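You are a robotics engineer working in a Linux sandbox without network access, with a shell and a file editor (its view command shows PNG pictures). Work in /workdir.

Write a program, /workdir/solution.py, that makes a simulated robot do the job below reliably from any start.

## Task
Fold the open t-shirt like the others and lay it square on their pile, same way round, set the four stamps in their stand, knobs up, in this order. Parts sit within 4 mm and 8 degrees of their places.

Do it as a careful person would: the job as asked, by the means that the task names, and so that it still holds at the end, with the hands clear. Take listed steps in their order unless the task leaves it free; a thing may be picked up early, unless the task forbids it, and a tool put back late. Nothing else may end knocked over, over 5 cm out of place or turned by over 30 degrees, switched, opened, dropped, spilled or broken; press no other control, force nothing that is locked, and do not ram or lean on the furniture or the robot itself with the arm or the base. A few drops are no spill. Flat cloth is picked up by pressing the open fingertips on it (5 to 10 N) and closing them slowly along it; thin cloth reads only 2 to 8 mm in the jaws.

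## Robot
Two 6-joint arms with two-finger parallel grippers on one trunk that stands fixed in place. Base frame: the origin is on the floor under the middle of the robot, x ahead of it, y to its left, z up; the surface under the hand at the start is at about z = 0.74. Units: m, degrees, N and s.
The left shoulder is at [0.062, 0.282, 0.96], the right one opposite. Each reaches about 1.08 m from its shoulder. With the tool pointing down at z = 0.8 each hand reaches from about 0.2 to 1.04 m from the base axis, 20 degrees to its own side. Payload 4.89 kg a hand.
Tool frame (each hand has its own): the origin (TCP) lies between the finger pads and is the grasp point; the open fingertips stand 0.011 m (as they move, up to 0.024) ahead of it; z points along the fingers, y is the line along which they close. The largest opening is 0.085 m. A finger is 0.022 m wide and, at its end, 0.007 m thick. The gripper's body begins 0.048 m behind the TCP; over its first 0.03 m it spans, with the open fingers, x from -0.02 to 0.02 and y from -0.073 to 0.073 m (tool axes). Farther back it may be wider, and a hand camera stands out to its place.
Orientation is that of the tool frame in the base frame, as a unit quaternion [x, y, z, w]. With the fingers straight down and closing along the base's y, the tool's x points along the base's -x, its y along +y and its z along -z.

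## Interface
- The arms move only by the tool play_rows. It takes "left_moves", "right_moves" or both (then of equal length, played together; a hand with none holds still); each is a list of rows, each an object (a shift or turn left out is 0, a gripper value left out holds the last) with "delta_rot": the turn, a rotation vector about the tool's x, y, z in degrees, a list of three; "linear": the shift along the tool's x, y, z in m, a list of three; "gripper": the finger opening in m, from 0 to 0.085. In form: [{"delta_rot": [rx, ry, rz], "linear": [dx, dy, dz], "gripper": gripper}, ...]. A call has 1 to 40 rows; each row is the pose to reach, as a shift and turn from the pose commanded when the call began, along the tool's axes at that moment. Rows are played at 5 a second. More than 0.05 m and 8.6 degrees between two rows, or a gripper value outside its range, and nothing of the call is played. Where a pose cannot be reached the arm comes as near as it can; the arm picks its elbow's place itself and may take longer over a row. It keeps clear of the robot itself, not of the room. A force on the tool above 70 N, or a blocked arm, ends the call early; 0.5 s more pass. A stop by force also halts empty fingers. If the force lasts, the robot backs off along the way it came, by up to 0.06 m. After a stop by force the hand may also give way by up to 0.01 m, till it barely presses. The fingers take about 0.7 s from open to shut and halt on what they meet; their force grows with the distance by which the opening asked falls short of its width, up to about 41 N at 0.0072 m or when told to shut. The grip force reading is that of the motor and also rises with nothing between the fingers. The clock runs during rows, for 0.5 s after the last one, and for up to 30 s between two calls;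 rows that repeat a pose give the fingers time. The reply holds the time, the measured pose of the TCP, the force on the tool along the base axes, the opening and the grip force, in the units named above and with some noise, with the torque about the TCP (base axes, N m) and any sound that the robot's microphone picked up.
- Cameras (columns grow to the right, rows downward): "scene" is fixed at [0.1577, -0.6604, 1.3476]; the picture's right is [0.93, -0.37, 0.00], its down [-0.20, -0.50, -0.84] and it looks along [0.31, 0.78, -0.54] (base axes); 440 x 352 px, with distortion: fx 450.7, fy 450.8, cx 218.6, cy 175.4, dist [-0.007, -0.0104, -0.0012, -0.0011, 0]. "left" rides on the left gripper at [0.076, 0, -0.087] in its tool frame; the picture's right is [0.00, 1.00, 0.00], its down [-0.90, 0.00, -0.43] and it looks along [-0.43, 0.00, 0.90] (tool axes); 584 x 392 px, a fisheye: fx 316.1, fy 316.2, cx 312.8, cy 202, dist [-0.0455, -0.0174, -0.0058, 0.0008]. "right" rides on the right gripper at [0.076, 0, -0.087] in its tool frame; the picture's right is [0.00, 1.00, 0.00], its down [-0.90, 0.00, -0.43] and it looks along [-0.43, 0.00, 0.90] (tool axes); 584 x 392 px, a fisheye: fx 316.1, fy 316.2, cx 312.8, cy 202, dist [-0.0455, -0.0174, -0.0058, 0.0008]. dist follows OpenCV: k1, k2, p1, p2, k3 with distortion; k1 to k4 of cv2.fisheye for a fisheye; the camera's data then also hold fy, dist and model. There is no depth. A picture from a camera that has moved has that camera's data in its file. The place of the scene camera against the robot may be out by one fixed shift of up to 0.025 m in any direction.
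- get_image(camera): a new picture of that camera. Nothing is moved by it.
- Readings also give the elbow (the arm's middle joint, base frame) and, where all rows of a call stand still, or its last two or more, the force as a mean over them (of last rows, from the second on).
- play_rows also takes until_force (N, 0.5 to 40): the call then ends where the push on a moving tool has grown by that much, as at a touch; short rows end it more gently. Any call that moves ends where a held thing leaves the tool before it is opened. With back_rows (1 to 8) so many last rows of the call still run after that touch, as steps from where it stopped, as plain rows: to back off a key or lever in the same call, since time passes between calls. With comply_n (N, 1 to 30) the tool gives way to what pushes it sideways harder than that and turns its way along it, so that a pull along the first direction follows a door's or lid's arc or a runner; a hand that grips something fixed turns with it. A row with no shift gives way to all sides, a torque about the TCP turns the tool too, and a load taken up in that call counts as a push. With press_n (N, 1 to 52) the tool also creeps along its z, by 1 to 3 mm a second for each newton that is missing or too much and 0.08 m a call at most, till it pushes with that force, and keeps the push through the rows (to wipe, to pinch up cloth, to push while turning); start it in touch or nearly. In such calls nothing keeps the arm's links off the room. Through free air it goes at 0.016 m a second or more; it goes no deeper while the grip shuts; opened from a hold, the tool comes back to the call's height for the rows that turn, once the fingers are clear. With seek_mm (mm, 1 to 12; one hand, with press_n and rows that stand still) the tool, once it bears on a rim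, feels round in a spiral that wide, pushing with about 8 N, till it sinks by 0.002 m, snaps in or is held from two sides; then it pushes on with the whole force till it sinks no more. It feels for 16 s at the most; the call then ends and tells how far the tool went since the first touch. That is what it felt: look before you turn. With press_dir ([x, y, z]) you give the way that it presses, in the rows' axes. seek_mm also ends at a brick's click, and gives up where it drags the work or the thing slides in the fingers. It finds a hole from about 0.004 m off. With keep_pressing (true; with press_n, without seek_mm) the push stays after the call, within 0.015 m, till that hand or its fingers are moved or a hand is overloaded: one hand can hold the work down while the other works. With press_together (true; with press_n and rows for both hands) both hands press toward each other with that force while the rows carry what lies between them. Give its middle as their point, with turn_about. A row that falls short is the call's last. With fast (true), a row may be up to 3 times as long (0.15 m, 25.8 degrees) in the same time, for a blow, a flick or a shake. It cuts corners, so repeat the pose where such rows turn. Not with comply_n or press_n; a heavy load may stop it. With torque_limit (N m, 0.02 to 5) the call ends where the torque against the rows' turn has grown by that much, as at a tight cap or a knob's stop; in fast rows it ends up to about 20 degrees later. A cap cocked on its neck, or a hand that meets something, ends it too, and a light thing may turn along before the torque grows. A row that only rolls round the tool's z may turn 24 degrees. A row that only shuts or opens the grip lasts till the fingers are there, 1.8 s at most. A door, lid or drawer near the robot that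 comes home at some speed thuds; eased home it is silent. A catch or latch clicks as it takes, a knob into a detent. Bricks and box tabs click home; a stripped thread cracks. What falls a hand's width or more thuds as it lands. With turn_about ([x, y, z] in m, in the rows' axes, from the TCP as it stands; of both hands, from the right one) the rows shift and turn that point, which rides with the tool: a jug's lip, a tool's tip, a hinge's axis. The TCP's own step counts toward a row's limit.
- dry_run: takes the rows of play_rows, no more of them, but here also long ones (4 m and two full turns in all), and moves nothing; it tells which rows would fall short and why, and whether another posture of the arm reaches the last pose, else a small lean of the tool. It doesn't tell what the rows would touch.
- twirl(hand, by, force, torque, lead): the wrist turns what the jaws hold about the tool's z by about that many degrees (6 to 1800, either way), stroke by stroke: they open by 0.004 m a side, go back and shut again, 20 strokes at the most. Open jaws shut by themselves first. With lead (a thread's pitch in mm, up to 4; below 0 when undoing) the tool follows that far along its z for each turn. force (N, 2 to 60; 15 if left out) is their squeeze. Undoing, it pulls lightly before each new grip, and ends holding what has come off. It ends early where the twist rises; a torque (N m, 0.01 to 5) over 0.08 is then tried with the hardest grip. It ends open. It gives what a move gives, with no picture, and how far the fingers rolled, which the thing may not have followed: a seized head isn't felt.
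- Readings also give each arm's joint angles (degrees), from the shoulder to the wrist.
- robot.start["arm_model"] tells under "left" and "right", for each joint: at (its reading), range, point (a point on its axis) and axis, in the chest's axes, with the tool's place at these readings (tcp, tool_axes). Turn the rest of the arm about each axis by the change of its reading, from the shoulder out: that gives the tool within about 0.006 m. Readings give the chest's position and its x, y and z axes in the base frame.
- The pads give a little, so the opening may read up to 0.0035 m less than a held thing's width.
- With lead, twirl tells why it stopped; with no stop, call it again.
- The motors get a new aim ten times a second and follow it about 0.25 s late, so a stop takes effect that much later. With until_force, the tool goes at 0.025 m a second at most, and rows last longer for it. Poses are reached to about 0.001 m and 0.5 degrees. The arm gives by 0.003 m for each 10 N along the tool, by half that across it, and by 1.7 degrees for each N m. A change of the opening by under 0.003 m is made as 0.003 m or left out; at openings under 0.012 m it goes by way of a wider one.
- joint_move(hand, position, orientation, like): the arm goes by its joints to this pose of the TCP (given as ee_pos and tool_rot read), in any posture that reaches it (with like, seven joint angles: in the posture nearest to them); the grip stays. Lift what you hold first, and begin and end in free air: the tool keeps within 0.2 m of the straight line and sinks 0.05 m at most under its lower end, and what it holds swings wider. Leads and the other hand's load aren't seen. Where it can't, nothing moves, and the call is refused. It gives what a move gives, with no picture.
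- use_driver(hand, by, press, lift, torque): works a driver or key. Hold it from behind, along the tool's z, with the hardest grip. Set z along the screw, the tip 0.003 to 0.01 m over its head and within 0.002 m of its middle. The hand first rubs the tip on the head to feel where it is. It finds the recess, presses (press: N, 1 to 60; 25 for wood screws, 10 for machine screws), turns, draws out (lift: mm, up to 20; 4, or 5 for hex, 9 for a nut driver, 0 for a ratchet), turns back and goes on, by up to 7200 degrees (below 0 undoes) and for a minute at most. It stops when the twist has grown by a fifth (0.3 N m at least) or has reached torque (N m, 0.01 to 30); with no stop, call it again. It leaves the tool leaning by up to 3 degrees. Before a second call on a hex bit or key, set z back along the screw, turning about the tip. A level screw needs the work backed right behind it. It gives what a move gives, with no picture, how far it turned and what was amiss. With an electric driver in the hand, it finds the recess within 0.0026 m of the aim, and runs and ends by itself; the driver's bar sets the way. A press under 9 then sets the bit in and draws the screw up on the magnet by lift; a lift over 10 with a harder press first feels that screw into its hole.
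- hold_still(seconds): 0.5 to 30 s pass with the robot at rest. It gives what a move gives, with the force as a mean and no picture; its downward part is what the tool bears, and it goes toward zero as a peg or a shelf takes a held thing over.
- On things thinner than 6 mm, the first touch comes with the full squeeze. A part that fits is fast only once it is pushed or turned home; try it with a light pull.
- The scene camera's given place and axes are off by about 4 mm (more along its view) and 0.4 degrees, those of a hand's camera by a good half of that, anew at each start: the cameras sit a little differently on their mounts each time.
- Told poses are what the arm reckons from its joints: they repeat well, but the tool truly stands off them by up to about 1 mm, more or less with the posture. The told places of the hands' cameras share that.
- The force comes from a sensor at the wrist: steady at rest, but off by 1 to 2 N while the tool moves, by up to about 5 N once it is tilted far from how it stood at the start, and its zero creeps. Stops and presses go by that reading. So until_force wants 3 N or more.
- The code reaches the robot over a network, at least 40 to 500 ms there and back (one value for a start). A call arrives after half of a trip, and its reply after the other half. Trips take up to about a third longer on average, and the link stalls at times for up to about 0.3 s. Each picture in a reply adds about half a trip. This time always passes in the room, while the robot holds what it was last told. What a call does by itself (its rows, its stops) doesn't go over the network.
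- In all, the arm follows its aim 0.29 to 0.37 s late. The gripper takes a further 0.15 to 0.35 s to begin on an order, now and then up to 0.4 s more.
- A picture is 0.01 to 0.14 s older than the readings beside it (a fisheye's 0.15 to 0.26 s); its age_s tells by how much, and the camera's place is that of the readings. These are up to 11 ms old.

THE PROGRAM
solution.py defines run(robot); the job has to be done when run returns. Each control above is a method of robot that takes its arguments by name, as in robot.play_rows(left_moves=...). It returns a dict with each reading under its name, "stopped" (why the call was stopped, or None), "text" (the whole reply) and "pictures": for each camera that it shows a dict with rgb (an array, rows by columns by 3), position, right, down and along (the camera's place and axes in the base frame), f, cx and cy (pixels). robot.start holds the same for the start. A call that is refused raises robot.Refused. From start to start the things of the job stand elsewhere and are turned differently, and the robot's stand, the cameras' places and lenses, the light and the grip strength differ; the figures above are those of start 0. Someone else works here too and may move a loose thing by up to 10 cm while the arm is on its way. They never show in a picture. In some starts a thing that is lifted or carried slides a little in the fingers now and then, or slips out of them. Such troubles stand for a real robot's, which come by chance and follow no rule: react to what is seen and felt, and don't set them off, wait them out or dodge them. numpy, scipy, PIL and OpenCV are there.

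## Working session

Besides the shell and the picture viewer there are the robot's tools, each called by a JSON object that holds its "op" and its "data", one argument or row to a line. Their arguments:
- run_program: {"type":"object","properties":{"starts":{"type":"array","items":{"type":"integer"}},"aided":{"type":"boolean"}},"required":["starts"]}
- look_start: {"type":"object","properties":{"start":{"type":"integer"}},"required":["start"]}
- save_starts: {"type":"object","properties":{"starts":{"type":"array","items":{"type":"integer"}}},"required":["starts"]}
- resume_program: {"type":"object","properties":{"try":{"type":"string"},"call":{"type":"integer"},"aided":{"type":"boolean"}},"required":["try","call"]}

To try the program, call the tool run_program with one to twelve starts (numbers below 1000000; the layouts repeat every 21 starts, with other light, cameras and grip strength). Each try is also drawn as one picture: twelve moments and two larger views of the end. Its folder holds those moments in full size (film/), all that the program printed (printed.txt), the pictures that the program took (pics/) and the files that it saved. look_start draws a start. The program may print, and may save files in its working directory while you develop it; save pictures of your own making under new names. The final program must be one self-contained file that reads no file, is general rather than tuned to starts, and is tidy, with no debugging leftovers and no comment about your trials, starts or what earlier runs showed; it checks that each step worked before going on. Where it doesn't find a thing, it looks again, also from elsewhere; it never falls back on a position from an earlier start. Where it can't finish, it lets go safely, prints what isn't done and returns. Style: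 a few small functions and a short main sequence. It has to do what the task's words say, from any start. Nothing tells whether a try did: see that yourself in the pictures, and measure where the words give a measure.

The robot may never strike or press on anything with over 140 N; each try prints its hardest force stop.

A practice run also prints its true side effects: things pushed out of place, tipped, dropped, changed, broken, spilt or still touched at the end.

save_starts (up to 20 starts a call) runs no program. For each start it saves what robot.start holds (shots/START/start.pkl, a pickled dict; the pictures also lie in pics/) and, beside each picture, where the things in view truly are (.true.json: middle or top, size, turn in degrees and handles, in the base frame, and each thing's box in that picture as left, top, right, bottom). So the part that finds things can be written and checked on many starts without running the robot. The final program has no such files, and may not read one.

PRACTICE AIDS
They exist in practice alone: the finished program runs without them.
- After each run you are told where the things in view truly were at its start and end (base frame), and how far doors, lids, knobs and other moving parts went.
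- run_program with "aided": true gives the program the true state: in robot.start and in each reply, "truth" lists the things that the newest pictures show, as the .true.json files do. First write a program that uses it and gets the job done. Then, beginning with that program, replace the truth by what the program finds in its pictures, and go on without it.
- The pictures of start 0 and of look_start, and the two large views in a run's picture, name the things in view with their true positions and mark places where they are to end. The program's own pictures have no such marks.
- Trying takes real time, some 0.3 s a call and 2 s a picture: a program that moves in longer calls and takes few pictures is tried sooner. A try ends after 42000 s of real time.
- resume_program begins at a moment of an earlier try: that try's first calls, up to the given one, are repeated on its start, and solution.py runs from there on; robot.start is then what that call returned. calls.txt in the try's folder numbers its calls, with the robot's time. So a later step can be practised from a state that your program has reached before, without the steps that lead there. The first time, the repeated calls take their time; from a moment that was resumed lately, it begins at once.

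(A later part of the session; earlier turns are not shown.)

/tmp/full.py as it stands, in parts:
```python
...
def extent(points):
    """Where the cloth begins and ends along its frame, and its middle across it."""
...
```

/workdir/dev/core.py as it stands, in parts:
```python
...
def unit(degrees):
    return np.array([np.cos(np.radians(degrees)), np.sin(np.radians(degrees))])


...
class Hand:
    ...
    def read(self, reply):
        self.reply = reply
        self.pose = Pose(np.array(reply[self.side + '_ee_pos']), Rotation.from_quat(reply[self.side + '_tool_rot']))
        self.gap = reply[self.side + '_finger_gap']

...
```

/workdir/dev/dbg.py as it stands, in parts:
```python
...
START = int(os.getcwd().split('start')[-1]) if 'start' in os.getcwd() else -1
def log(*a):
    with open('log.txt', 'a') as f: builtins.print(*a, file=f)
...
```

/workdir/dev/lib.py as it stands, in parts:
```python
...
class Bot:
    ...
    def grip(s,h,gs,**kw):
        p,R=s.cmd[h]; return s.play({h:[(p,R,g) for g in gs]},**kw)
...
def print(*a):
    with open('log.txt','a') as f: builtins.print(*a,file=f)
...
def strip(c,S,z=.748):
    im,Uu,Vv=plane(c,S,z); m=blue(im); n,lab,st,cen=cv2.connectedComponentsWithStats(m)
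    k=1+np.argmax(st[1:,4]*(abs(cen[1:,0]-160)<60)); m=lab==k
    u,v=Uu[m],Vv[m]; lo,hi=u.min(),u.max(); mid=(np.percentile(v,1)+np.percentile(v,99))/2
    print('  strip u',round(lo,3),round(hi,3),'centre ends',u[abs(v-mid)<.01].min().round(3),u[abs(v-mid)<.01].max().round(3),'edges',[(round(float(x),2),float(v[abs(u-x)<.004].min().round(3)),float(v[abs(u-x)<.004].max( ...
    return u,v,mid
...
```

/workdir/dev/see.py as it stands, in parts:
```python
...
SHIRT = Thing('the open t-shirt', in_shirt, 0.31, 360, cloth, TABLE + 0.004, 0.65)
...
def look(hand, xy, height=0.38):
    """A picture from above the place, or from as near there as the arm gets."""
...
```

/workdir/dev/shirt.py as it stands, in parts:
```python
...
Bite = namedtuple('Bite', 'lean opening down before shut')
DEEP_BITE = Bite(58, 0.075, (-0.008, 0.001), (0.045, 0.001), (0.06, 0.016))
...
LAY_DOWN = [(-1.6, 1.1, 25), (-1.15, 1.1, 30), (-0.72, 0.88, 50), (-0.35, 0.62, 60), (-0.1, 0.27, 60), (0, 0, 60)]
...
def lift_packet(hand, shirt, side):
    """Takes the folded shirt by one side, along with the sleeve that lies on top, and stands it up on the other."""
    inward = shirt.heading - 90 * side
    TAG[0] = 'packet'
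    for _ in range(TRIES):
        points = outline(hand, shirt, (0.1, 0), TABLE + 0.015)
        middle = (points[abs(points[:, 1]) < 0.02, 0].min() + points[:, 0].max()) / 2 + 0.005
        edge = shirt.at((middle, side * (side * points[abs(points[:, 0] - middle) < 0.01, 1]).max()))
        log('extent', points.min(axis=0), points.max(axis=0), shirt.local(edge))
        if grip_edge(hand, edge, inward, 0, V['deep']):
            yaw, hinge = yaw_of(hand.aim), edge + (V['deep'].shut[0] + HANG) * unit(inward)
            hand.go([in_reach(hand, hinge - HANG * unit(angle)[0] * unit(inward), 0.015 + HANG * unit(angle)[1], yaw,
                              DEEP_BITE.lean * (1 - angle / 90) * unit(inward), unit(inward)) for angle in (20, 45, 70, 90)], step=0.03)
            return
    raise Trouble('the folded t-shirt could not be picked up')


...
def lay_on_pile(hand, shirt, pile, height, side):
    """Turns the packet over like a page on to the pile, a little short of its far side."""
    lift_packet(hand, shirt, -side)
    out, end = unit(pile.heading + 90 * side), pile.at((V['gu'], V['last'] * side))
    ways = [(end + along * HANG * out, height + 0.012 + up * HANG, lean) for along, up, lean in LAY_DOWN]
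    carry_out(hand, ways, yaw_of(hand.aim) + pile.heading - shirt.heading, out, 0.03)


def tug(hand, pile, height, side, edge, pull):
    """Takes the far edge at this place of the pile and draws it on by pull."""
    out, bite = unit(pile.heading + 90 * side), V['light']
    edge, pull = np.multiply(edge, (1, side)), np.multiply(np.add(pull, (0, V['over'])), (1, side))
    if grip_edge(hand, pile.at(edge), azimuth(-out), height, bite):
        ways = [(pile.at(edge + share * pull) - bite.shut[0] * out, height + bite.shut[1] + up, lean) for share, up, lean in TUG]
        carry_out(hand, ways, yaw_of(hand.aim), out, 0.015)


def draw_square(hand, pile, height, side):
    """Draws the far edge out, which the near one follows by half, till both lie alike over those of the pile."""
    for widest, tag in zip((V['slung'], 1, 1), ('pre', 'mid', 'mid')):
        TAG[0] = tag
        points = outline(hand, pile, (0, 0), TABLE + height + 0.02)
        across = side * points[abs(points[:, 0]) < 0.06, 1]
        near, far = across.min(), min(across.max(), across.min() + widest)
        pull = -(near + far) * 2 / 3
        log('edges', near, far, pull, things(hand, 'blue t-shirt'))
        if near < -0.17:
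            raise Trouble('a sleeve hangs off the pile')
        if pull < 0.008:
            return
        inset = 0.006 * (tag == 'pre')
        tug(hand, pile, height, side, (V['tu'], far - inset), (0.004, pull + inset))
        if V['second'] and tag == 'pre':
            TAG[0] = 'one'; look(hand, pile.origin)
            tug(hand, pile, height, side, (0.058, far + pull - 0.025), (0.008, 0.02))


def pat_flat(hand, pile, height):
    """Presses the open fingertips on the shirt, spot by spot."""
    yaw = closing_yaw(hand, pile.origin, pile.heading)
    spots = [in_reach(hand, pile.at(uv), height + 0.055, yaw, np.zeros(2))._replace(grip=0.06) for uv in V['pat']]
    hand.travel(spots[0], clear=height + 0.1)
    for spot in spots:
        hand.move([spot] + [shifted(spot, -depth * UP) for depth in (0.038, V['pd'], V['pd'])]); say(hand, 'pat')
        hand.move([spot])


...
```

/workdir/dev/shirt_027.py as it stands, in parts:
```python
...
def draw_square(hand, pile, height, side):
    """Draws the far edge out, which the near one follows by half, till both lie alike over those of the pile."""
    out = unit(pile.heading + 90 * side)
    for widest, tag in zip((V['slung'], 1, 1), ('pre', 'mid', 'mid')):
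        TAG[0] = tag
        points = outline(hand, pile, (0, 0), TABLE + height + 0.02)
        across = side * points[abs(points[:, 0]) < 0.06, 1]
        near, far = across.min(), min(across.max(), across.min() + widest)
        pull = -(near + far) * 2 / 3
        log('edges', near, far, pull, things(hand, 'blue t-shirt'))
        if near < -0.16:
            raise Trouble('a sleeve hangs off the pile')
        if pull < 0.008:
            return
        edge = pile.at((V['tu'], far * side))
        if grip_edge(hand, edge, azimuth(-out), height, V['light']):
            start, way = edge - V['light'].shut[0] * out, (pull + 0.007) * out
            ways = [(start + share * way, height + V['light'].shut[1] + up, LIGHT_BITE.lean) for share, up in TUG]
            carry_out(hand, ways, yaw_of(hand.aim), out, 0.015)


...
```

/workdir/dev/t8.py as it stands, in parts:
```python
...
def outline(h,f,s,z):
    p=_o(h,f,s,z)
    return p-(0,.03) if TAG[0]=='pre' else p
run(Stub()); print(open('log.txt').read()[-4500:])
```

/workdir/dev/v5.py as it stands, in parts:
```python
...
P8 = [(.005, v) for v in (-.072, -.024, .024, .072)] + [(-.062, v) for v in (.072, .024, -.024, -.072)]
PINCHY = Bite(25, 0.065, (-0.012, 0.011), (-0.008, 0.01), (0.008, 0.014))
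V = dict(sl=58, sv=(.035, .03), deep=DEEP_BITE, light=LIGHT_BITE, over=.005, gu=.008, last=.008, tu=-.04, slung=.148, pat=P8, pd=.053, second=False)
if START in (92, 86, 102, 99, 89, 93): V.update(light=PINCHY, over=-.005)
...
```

View /workdir/out/m.png

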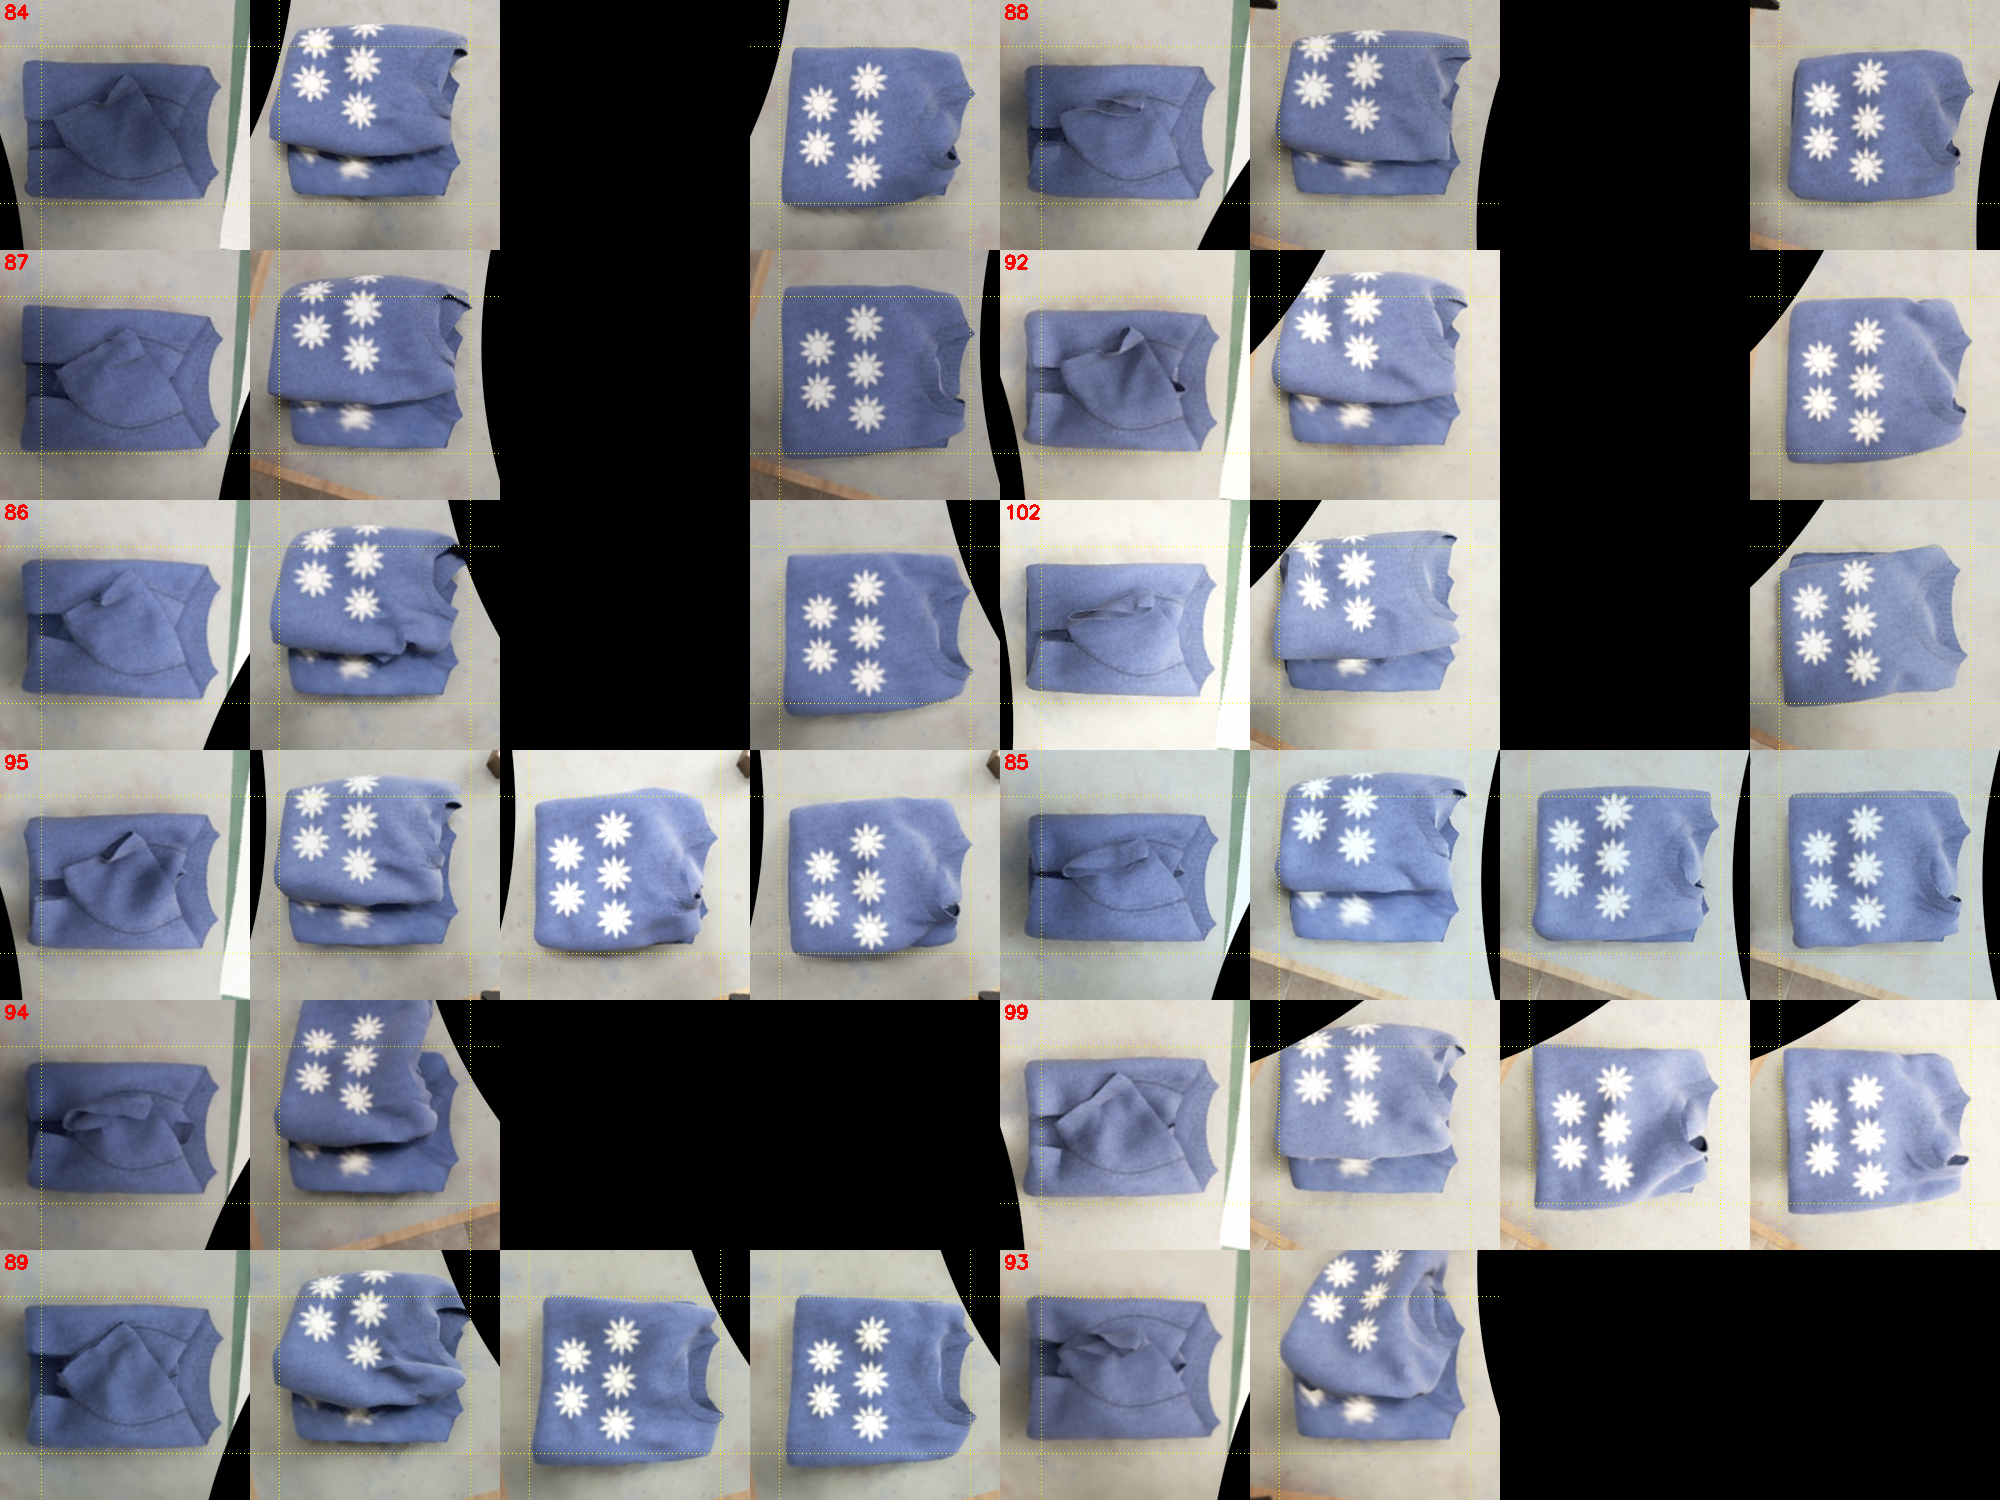

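```bash
cd /workdir; python3 - <<'E'
import pickle,glob,cv2,numpy as np
T=[]
for s in (94,93,88,87,86,89,85,84):
    r=[]
    for t in ('hang',):
        c,tr=pickle.load(open(sorted(glob.glob(f'runs/028_start{s}/snap*_{t}.pkl'))[0],'rb'))
        im=(255*(c['rgb']/255.)**.8).astype('u1'); im=cv2.resize(im,(438,294),interpolation=cv2.INTER_AREA); cv2.putText(im,str(s),(4,18),0,.6,(255,0,0),2); r.append(im)
        t=[t for t in tr if t['name']=='blue t-shirt']
        if t: print(s,t[0]['own_corners'][3],t[0]['corners'])
    T.append(np.hstack(r))
cv2.imwrite('out/m.png',np.vstack([np.hstack(T[:4]),np.hstack(T[4:])])[...,::-1])
for s in (0,3,4,18):
    p=pickle.load(open(f'shots/{s}/start.pkl','rb'))['pictures']['scene']; print(s,p['position'],p['along'],p['f'])
E
grep -h -E "^(fold grip|laid)" runs/028_start{94,93,88,87,86,89,85,84}/log.txt | cut -c1-110
```

```text
94 [0.674, 0.346, 0.755] [[0.667, 0.506, 0.868], [0.643, 0.342, 0.751], [0.822, 0.38, 0.775], [0.839, 0.479, 0.868]]
93 [0.75, 0.388, 0.747] [[0.823, 0.601, 0.883], [0.698, 0.534, 0.865], [0.726, 0.362, 0.753], [0.899, 0.529, 0.899]]
88 [0.78, 0.38, 0.935] [[0.865, 0.444, 0.867], [0.698, 0.355, 0.904], [0.708, 0.297, 0.818], [0.916, 0.382, 0.931]]
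87 [0.809, 0.559, 0.932] [[0.902, 0.629, 0.881], [0.723, 0.554, 0.875], [0.731, 0.493, 0.793], [0.939, 0.575, 0.912]]
86 [0.698, 0.423, 0.949] [[0.615, 0.432, 0.894], [0.601, 0.392, 0.834], [0.806, 0.35, 0.91], [0.814, 0.419, 0.893]]
89 [0.738, 0.485, 0.95] [[0.831, 0.493, 0.835], [0.637, 0.496, 0.9], [0.626, 0.43, 0.841], [0.837, 0.417, 0.92]]
85 [0.764, 0.507, 0.93] [[0.843, 0.59, 0.88], [0.691, 0.482, 0.89], [0.694, 0.418, 0.825], [0.896, 0.548, 0.918]]
84 [0.493, -0.508, 0.947] [[0.392, -0.529, 0.841], [0.581, -0.516, 0.881], [0.612, -0.447, 0.828], [0.381, -0.447, 0.924]]
0 [ 0.1577 -0.6604  1.3476] [ 0.314   0.7799 -0.5415] 450.7
3 [ 1.236  -0.1609  1.494 ] [-0.6618  0.1497 -0.7346] 398.2
4 [ 0.9873 -0.5938  1.5134] [-0.3812  0.4893 -0.7844] 322.0
18 [1.1078 0.1388 1.5379] [-0.5607 -0.1595 -0.8125] 366.1
fold grip t 126.3 p [0.6553, 0.107, 0.7742] F [0.6, -0.2, 1.7] gap 0.0071 gf 23.9 None
laid t 140.5 p [0.787, 0.6096, 0.8159] F [-0.7, 0.7, 1.0] gap 0.0069 gf 22.7 None
fold grip t 106.9 p [0.6516, 0.1887, 0.7749] F [1.0, 0.1, 1.2] gap 0.0069 gf 21.4 None
laid t 115.2 p [0.7652, 0.6803, 0.8124] F [-2.1, 0.7, -1.4] gap 0.0063 gf 19.6 None
fold grip t 119.5 p [0.6578, 0.0637, 0.7749] F [-1.5, 0.5, 3.0] gap 0.0104 gf 35.3 None
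laid t 129.8 p [0.7565, 0.5245, 0.814] F [1.5, -0.1, 1.2] gap 0.0088 gf 30.2 None
fold grip t 144.9 p [0.8028, 0.5367, 0.8205] F [1.3, 1.1, 2.0] gap 0.0092 gf 38.1 None
laid t 148.1 p [0.7813, 0.595, 0.8139] F [1.0, -0.1, 0.6] gap 0.0092 gf 37.7 None
fold grip t 131.1 p [0.6623, 0.2077, 0.7747] F [0.3, -0.9, 0.3] gap 0.0082 gf 26.9 None
laid t 142.8 p [0.7794, 0.7111, 0.8128] F [-0.5, -1.0, -1.3] gap 0.007 gf 24.1 None
fold grip t 159.8 p [0.828, 0.7175, 0.8208] F [-0.6, 0.2, 0.3] gap 0.009 gf 35.6 None
laid t 164.2 p [0.8035, 0.786, 0.8161] F [-1.0, -1.4, -0.3] gap 0.009 gf 35.6 None
fold grip t 127.5 p [0.6594, 0.1056, 0.7749] F [1.2, -2.2, 0.6] gap 0.0084 gf 28.3 None
laid t 139.0 p [0.7414, 0.5599, 0.8122] F [-0.4, 1.8, -1.6] gap 0.0081 gf 26.7 None
fold grip t 155.4 p [0.7887, 0.5497, 0.8209] F [-0.6, -0.5, 2.4] gap 0.0096 gf 38.6 None
laid t 160.5 p [0.7987, 0.6136, 0.8146] F [-0.9, 0.7, 0.0] gap 0.0093 gf 37.8 None
fold grip t 134.5 p [0.6479, 0.1516, 0.7744] F [-0.3, 1.5, -0.5] gap 0.0097 gf 25.2 None
laid t 149.4 p [0.7723, 0.6195, 0.8138] F [-0.5, -0.6, 1.8] gap 0.0084 gf 22.5 None
fold grip t 168.8 p [0.8283, 0.6037, 0.8188] F [0.4, -1.8, 2.5] gap 0.0103 gf 23.8 None
laid t 180.5 p [0.8389, 0.6572, 0.8173] F [-0.6, -2.6, 3.6] gap 0.0108 gf 24.0 None
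fold grip t 197.1 p [0.7346, 0.6674, 0.8181] F [0.2, -0.2, 0.5] gap 0.002 gf 16.1 None
laid t 202.6 p [0.7327, 0.6907, 0.8125] F [0.0, -0.6, 0.2] gap 0.002 gf 15.7 None
fold grip t 123.3 p [0.6533, 0.1564, 0.7754] F [-0.4, 1.8, -0.1] gap 0.0085 gf 28.2 None
laid t 134.7 p [0.7352, 0.6604, 0.8131] F [1.0, -0.5, 2.4] gap 0.0073 gf 24.0 None
fold grip t 150.4 p [0.7898, 0.6726, 0.8213] F [0.8, -0.2, 2.7] gap 0.0088 gf 9.7 None
laid t 154.0 p [0.7638, 0.7378, 0.8151] F [1.6, -0.6, 2.1] gap 0.0085 gf 8.8 None
fold grip t 169.9 p [0.6765, 0.6725, 0.821] F [0.3, -0.4, 2.2] gap 0.0025 gf 31.1 None
laid t 173.2 p [0.66, 0.6975, 0.8152] F [1.4, -1.5, 2.1] gap 0.0025 gf 30.8 None
fold grip t 189.4 p [0.7728, 0.7252, 0.8214] F [-0.1, 0.5, 2.6] gap 0.0053 gf 35.9 None
laid t 192.6 p [0.763, 0.741, 0.8154] F [1.2, -0.3, 2.2] gap 0.0053 gf 35.7 None
fold grip t 208.4 p [0.7717, 0.7263, 0.8211] F [0.0, 0.3, 2.3] gap 0.0075 gf 8.4 None
laid t 211.7 p [0.7619, 0.7422, 0.8157] F [1.6, -0.2, 2.3] gap 0.0073 gf 8.0 None
fold grip t 106.1 p [0.5949, -0.2143, 0.7746] F [-4.0, 0.9, 4.3] gap 0.0093 gf 26.0 None
laid t 113.8 p [0.4642, -0.6509, 0.8125] F [3.0, -0.7, 3.2] gap 0.0081 gf 22.5 None
fold grip t 132.3 p [0.4174, -0.6351, 0.8195] F [2.4, -1.1, 2.7] gap 0.0096 gf 27.6 None
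laid t 134.9 p [0.4116, -0.709, 0.8129] F [3.6, 0.0, 1.9] gap 0.0096 gf 27.0 None
```

View /workdir/out/m.png

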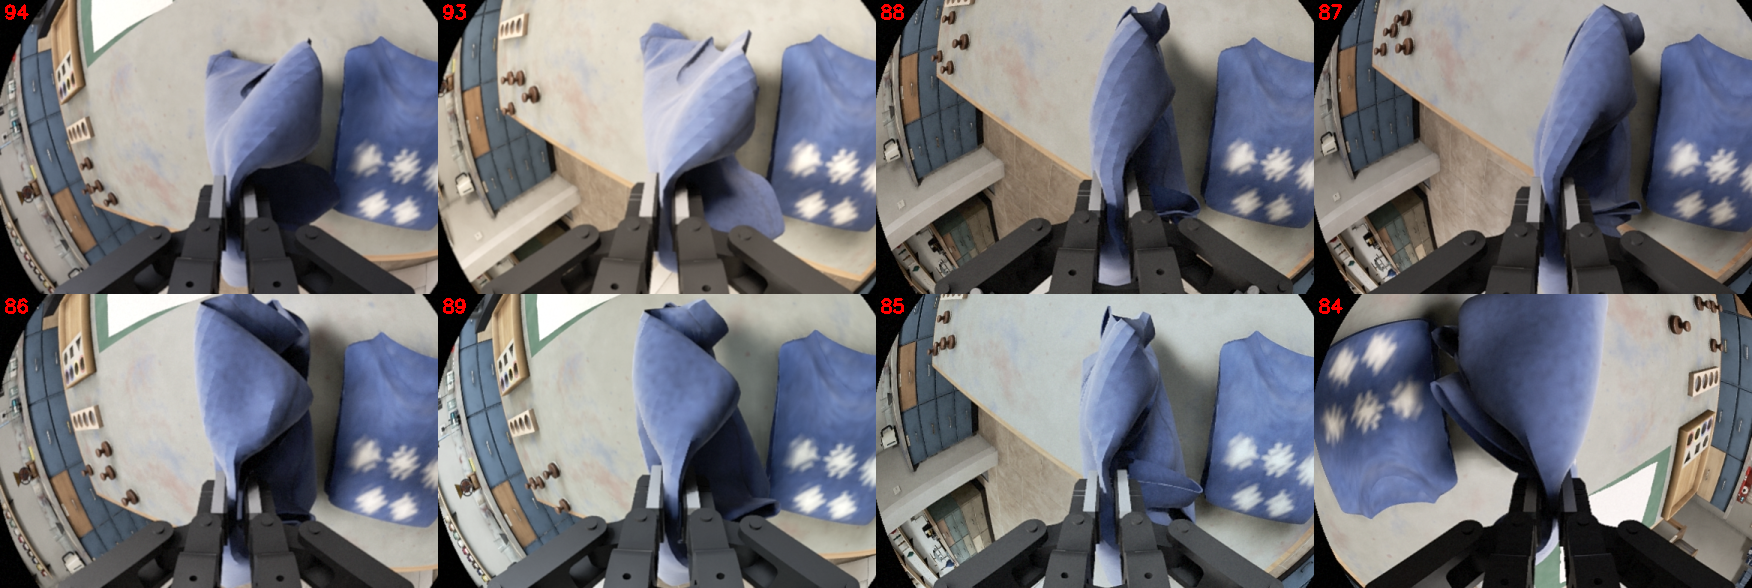

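```bash
cd /workdir; python3 - <<'E'
import glob,re,pickle,numpy as np
for b in ('026','027','028'):
  for d in sorted(glob.glob(f'runs/{b}_*')):
    lg=open(d+'/log.txt').read()
    g=re.search(r'^fold grip.*gap (\S+) gf (\S+)',lg,re.M); l=re.search(r'^laid.*gap (\S+) gf (\S+)',lg,re.M)
    m=re.search(r'^SHIRT \[\s*(\S+)\s+(\S+)\s*\] (\S+)',lg,re.M); o=np.array([float(m[1]),float(m[2].strip(']'))]); a=np.radians(float(m[3]))
    e=re.search(r'^extent.*\[\s*(\S+)\s+(\S+)\s*\]$',lg,re.M)
    t=[t for t in pickle.load(open(sorted(glob.glob(d+'/snap*_packet.pkl'))[-1],'rb'))[1] if t['name']=='blue t-shirt'][0]
    p=np.array(t['own_corners'][3]); q=p[:2]-o; u,v=q@[np.cos(a),np.sin(a)],q@[-np.sin(a),np.cos(a)]
    print(d[5:],'gap',g[1],'gf',g[2],'laid',l[1],'tip du %.0f inside %.0f z %.0f'%(1000*(u-float(e[1])),1000*(float(e[2])-v),1000*p[2]-740),'MISS' if int(d.split('start')[1]) in (55,93,94) else '')
E
```

```text
026_start42 gap 0.0065 gf 18.2 laid 0.0052 tip du 4 inside 40 z 31 
026_start46 gap 0.0095 gf 39.7 laid 0.0081 tip du 3 inside 61 z 55 
026_start47 gap 0.0084 gf 22.1 laid 0.0081 tip du 8 inside 36 z 36 
026_start49 gap 0.0079 gf 41.9 laid 0.0076 tip du -2 inside 30 z 39 
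026_start52 gap 0.0083 gf 25.5 laid 0.0076 tip du 2 inside 38 z 39 
026_start54 gap 0.0072 gf 22.6 laid 0.0065 tip du 16 inside 66 z 48 
026_start55 gap 0.0073 gf 28.0 laid 0.0065 tip du 5 inside 68 z 45 MISS
026_start57 gap 0.0104 gf 28.7 laid 0.0092 tip du 6 inside 49 z 32 
026_start58 gap 0.0091 gf 23.4 laid 0.008 tip du 3 inside 30 z 34 
026_start59 gap 0.0079 gf 33.7 laid 0.0076 tip du 8 inside 40 z 29 
026_start60 gap 0.0109 gf 24.9 laid 0.0105 tip du 13 inside 36 z 32 
026_start61 gap 0.0081 gf 26.2 laid 0.0075 tip du 2 inside 34 z 32 
027_start63 gap 0.0084 gf 33.2 laid 0.0075 tip du 10 inside 24 z 30 
027_start65 gap 0.008 gf 20.9 laid 0.0071 tip du 8 inside 19 z 35 
027_start66 gap 0.0084 gf 17.2 laid 0.0068 tip du 14 inside 42 z 40 
027_start67 gap 0.0076 gf 23.5 laid 0.0059 tip du 20 inside 47 z 36 
027_start70 gap 0.0088 gf 40.8 laid 0.0068 tip du 3 inside 31 z 34 
027_start71 gap 0.0088 gf 39.1 laid 0.008 tip du 21 inside 42 z 36 
027_start74 gap 0.0052 gf 26.6 laid 0.0044 tip du 19 inside 45 z 35 
027_start75 gap 0.0076 gf 27.2 laid 0.0067 tip du 1 inside 21 z 33 
027_start76 gap 0.0079 gf 35.8 laid 0.0076 tip du 8 inside 27 z 38 
027_start80 gap 0.0081 gf 33.6 laid 0.0073 tip du -1 inside 27 z 35 
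027_start81 gap 0.0108 gf 38.3 laid 0.0104 tip du 28 inside 27 z 35 
027_start83 gap 0.0079 gf 22.6 laid 0.0076 tip du 0 inside 21 z 37 
028_start102 gap 0.0104 gf 33.3 laid 0.0101 tip du 31 inside 40 z 40 
028_start84 gap 0.0093 gf 26.0 laid 0.0081 tip du 8 inside 20 z 34 
028_start85 gap 0.0085 gf 28.2 laid 0.0073 tip du 21 inside 45 z 54 
028_start86 gap 0.0084 gf 28.3 laid 0.0081 tip du 13 inside 22 z 40 
028_start87 gap 0.0082 gf 26.9 laid 0.007 tip du 13 inside 31 z 33 
028_start88 gap 0.0104 gf 35.3 laid 0.0088 tip du 23 inside 40 z 38 
028_start89 gap 0.0097 gf 25.2 laid 0.0084 tip du -3 inside 30 z 32 
028_start92 gap 0.0089 gf 30.9 laid 0.0079 tip du 16 inside 29 z 31 
028_start93 gap 0.0069 gf 21.4 laid 0.0063 tip du 7 inside 57 z 53 MISS
028_start94 gap 0.0071 gf 23.9 laid 0.0069 tip du 24 inside 59 z 46 MISS
028_start95 gap 0.0088 gf 26.0 laid 0.008 tip du 17 inside 28 z 35 
028_start99 gap 0.0077 gf 29.0 laid 0.007 tip du 1 inside 24 z 38 
```

```bash
cd /workdir; python3 - <<'E'
s=open('dev/shirt.py').read()
s=s.replace('''def tug(hand, pile, height, side, edge, pull):''','''def tug(hand, pile, height, side, edge, pull, bite):''')
s=s.replace("    out, bite = unit(pile.heading + 90 * side), V['light']\n","    out = unit(pile.heading + 90 * side)\n")
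a=s.index("        inset = 0.006"); b=s.index('def pat_flat')
s=s[:a]+'''        if V['second'] and tag == 'pre':
            tug(hand, pile, height, side, (0.06, far - 0.008), (0.008, pull + 0.008), LOW)
            TAG[0] = 'one'; look(hand, pile.origin)
            tug(hand, pile, height, side, (-0.05, far - 0.006 + 0.65 * pull), (0, 0.35 * pull + 0.012), V['light'])
        else:
            inset = 0.004 * (tag == 'pre')
            tug(hand, pile, height, side, (V['tu'], far - inset), (0.004, pull + inset), V['light'])


'''+s[b:]
s=s.replace("for along, up, lean in LAY_DOWN]","for along, up, lean in V['lay']]")
s=s.replace("DEEP_BITE.lean * (1 - angle / 90)","V['deep'].lean * (1 - angle / 90)")
open('dev/shirt.py','w').write(s)
v=open('dev/v5.py').read()
a=v.index("V = dict("); b=v.index('def run')
v=v[:a]+'''LOW = Bite(25, 0.06, (-0.012, 0.006), (-0.008, 0.005), (0.01, 0.009))
D40 = Bite(40, 0.08, (-0.008, 0.001), (0.025, 0.001), (0.05, 0.014))
D50 = Bite(50, 0.08, (-0.008, 0.001), (0.035, 0.001), (0.058, 0.014))
UPRIGHT = [(-1.6, 1.1, 0), (-1.15, 1.1, 0), (-0.72, 0.88, 5), (-0.35, 0.62, 12), (-0.1, 0.3, 25), (0, 0.03, 50)]
V = dict(sl=58, sv=(.025, .06), deep=DEEP_BITE, light=PINCHY, over=-.012, gu=.01, last=.004, tu=-.03, slung=.145, pat=P8, pd=.053, second=False, lay=LAY_DOWN)
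if START in (105, 109, 108): V.update(deep=D40, lay=UPRIGHT)
if START in (113, 107, 106): V.update(deep=D40)
if START in (116, 110, 114): V.update(lay=UPRIGHT)
if START in (120, 111, 112): V.update(deep=D50, second=True)


'''+v[b:]
open('dev/v6.py','w').write(v)
E
cp dev/shirt.py dev/shirt_029.py; bash dev/mk.sh core.py see.py shirt.py stamps.py dbg.py v6.py tail.py; sed -i 's/p-(0,.03)/p-(0,.0)/' dev/t8.py; for s in 105 120; do python3 dev/t8.py $s >/dev/null;  grep -E "edges|laid|fold grip|Trace|Error" /tmp/x_start$s/log.txt | cut -c1-140; done
```

```text
fold grip t 0 p [0.7398, 0.1767, 0.7765] F [0.0, 0.0, 0.0] gap 0.004 gf 0.1 None
laid t 0 p [0.7593, 0.6709, 0.7814] F [0.0, 0.0, 0.0] gap 0.004 gf 0.1 None
edges -0.08600000000000001 0.05899999999999998 0.018000000000000016 []
fold grip t 0 p [0.8066, 0.6958, 0.7833] F [0.0, 0.0, 0.0] gap 0.004 gf 0.1 None
laid t 0 p [0.8072, 0.7153, 0.7755] F [0.0, 0.0, 0.0] gap 0.004 gf 0.1 None
edges -0.08600000000000001 0.096 -0.006666666666666664 []
fold grip t 0 p [0.7395, 0.1817, 0.7745] F [0.0, 0.0, 0.0] gap 0.004 gf 0.1 None
laid t 0 p [0.7599, 0.6731, 0.7754] F [0.0, 0.0, 0.0] gap 0.004 gf 0.1 None
edges -0.08600000000000001 0.05899999999999998 0.018000000000000016 []
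fold grip t 0 p [0.7177, 0.711, 0.7783] F [0.0, 0.0, 0.0] gap 0.004 gf 0.1 None
laid t 0 p [0.7153, 0.7353, 0.7705] F [0.0, 0.0, 0.0] gap 0.004 gf 0.1 None
fold grip t 0 p [0.8283, 0.7006, 0.7833] F [0.0, 0.0, 0.0] gap 0.004 gf 0.1 None
laid t 0 p [0.8319, 0.7156, 0.7755] F [0.0, 0.0, 0.0] gap 0.004 gf 0.1 None
edges -0.08600000000000001 0.096 -0.006666666666666664 []
```

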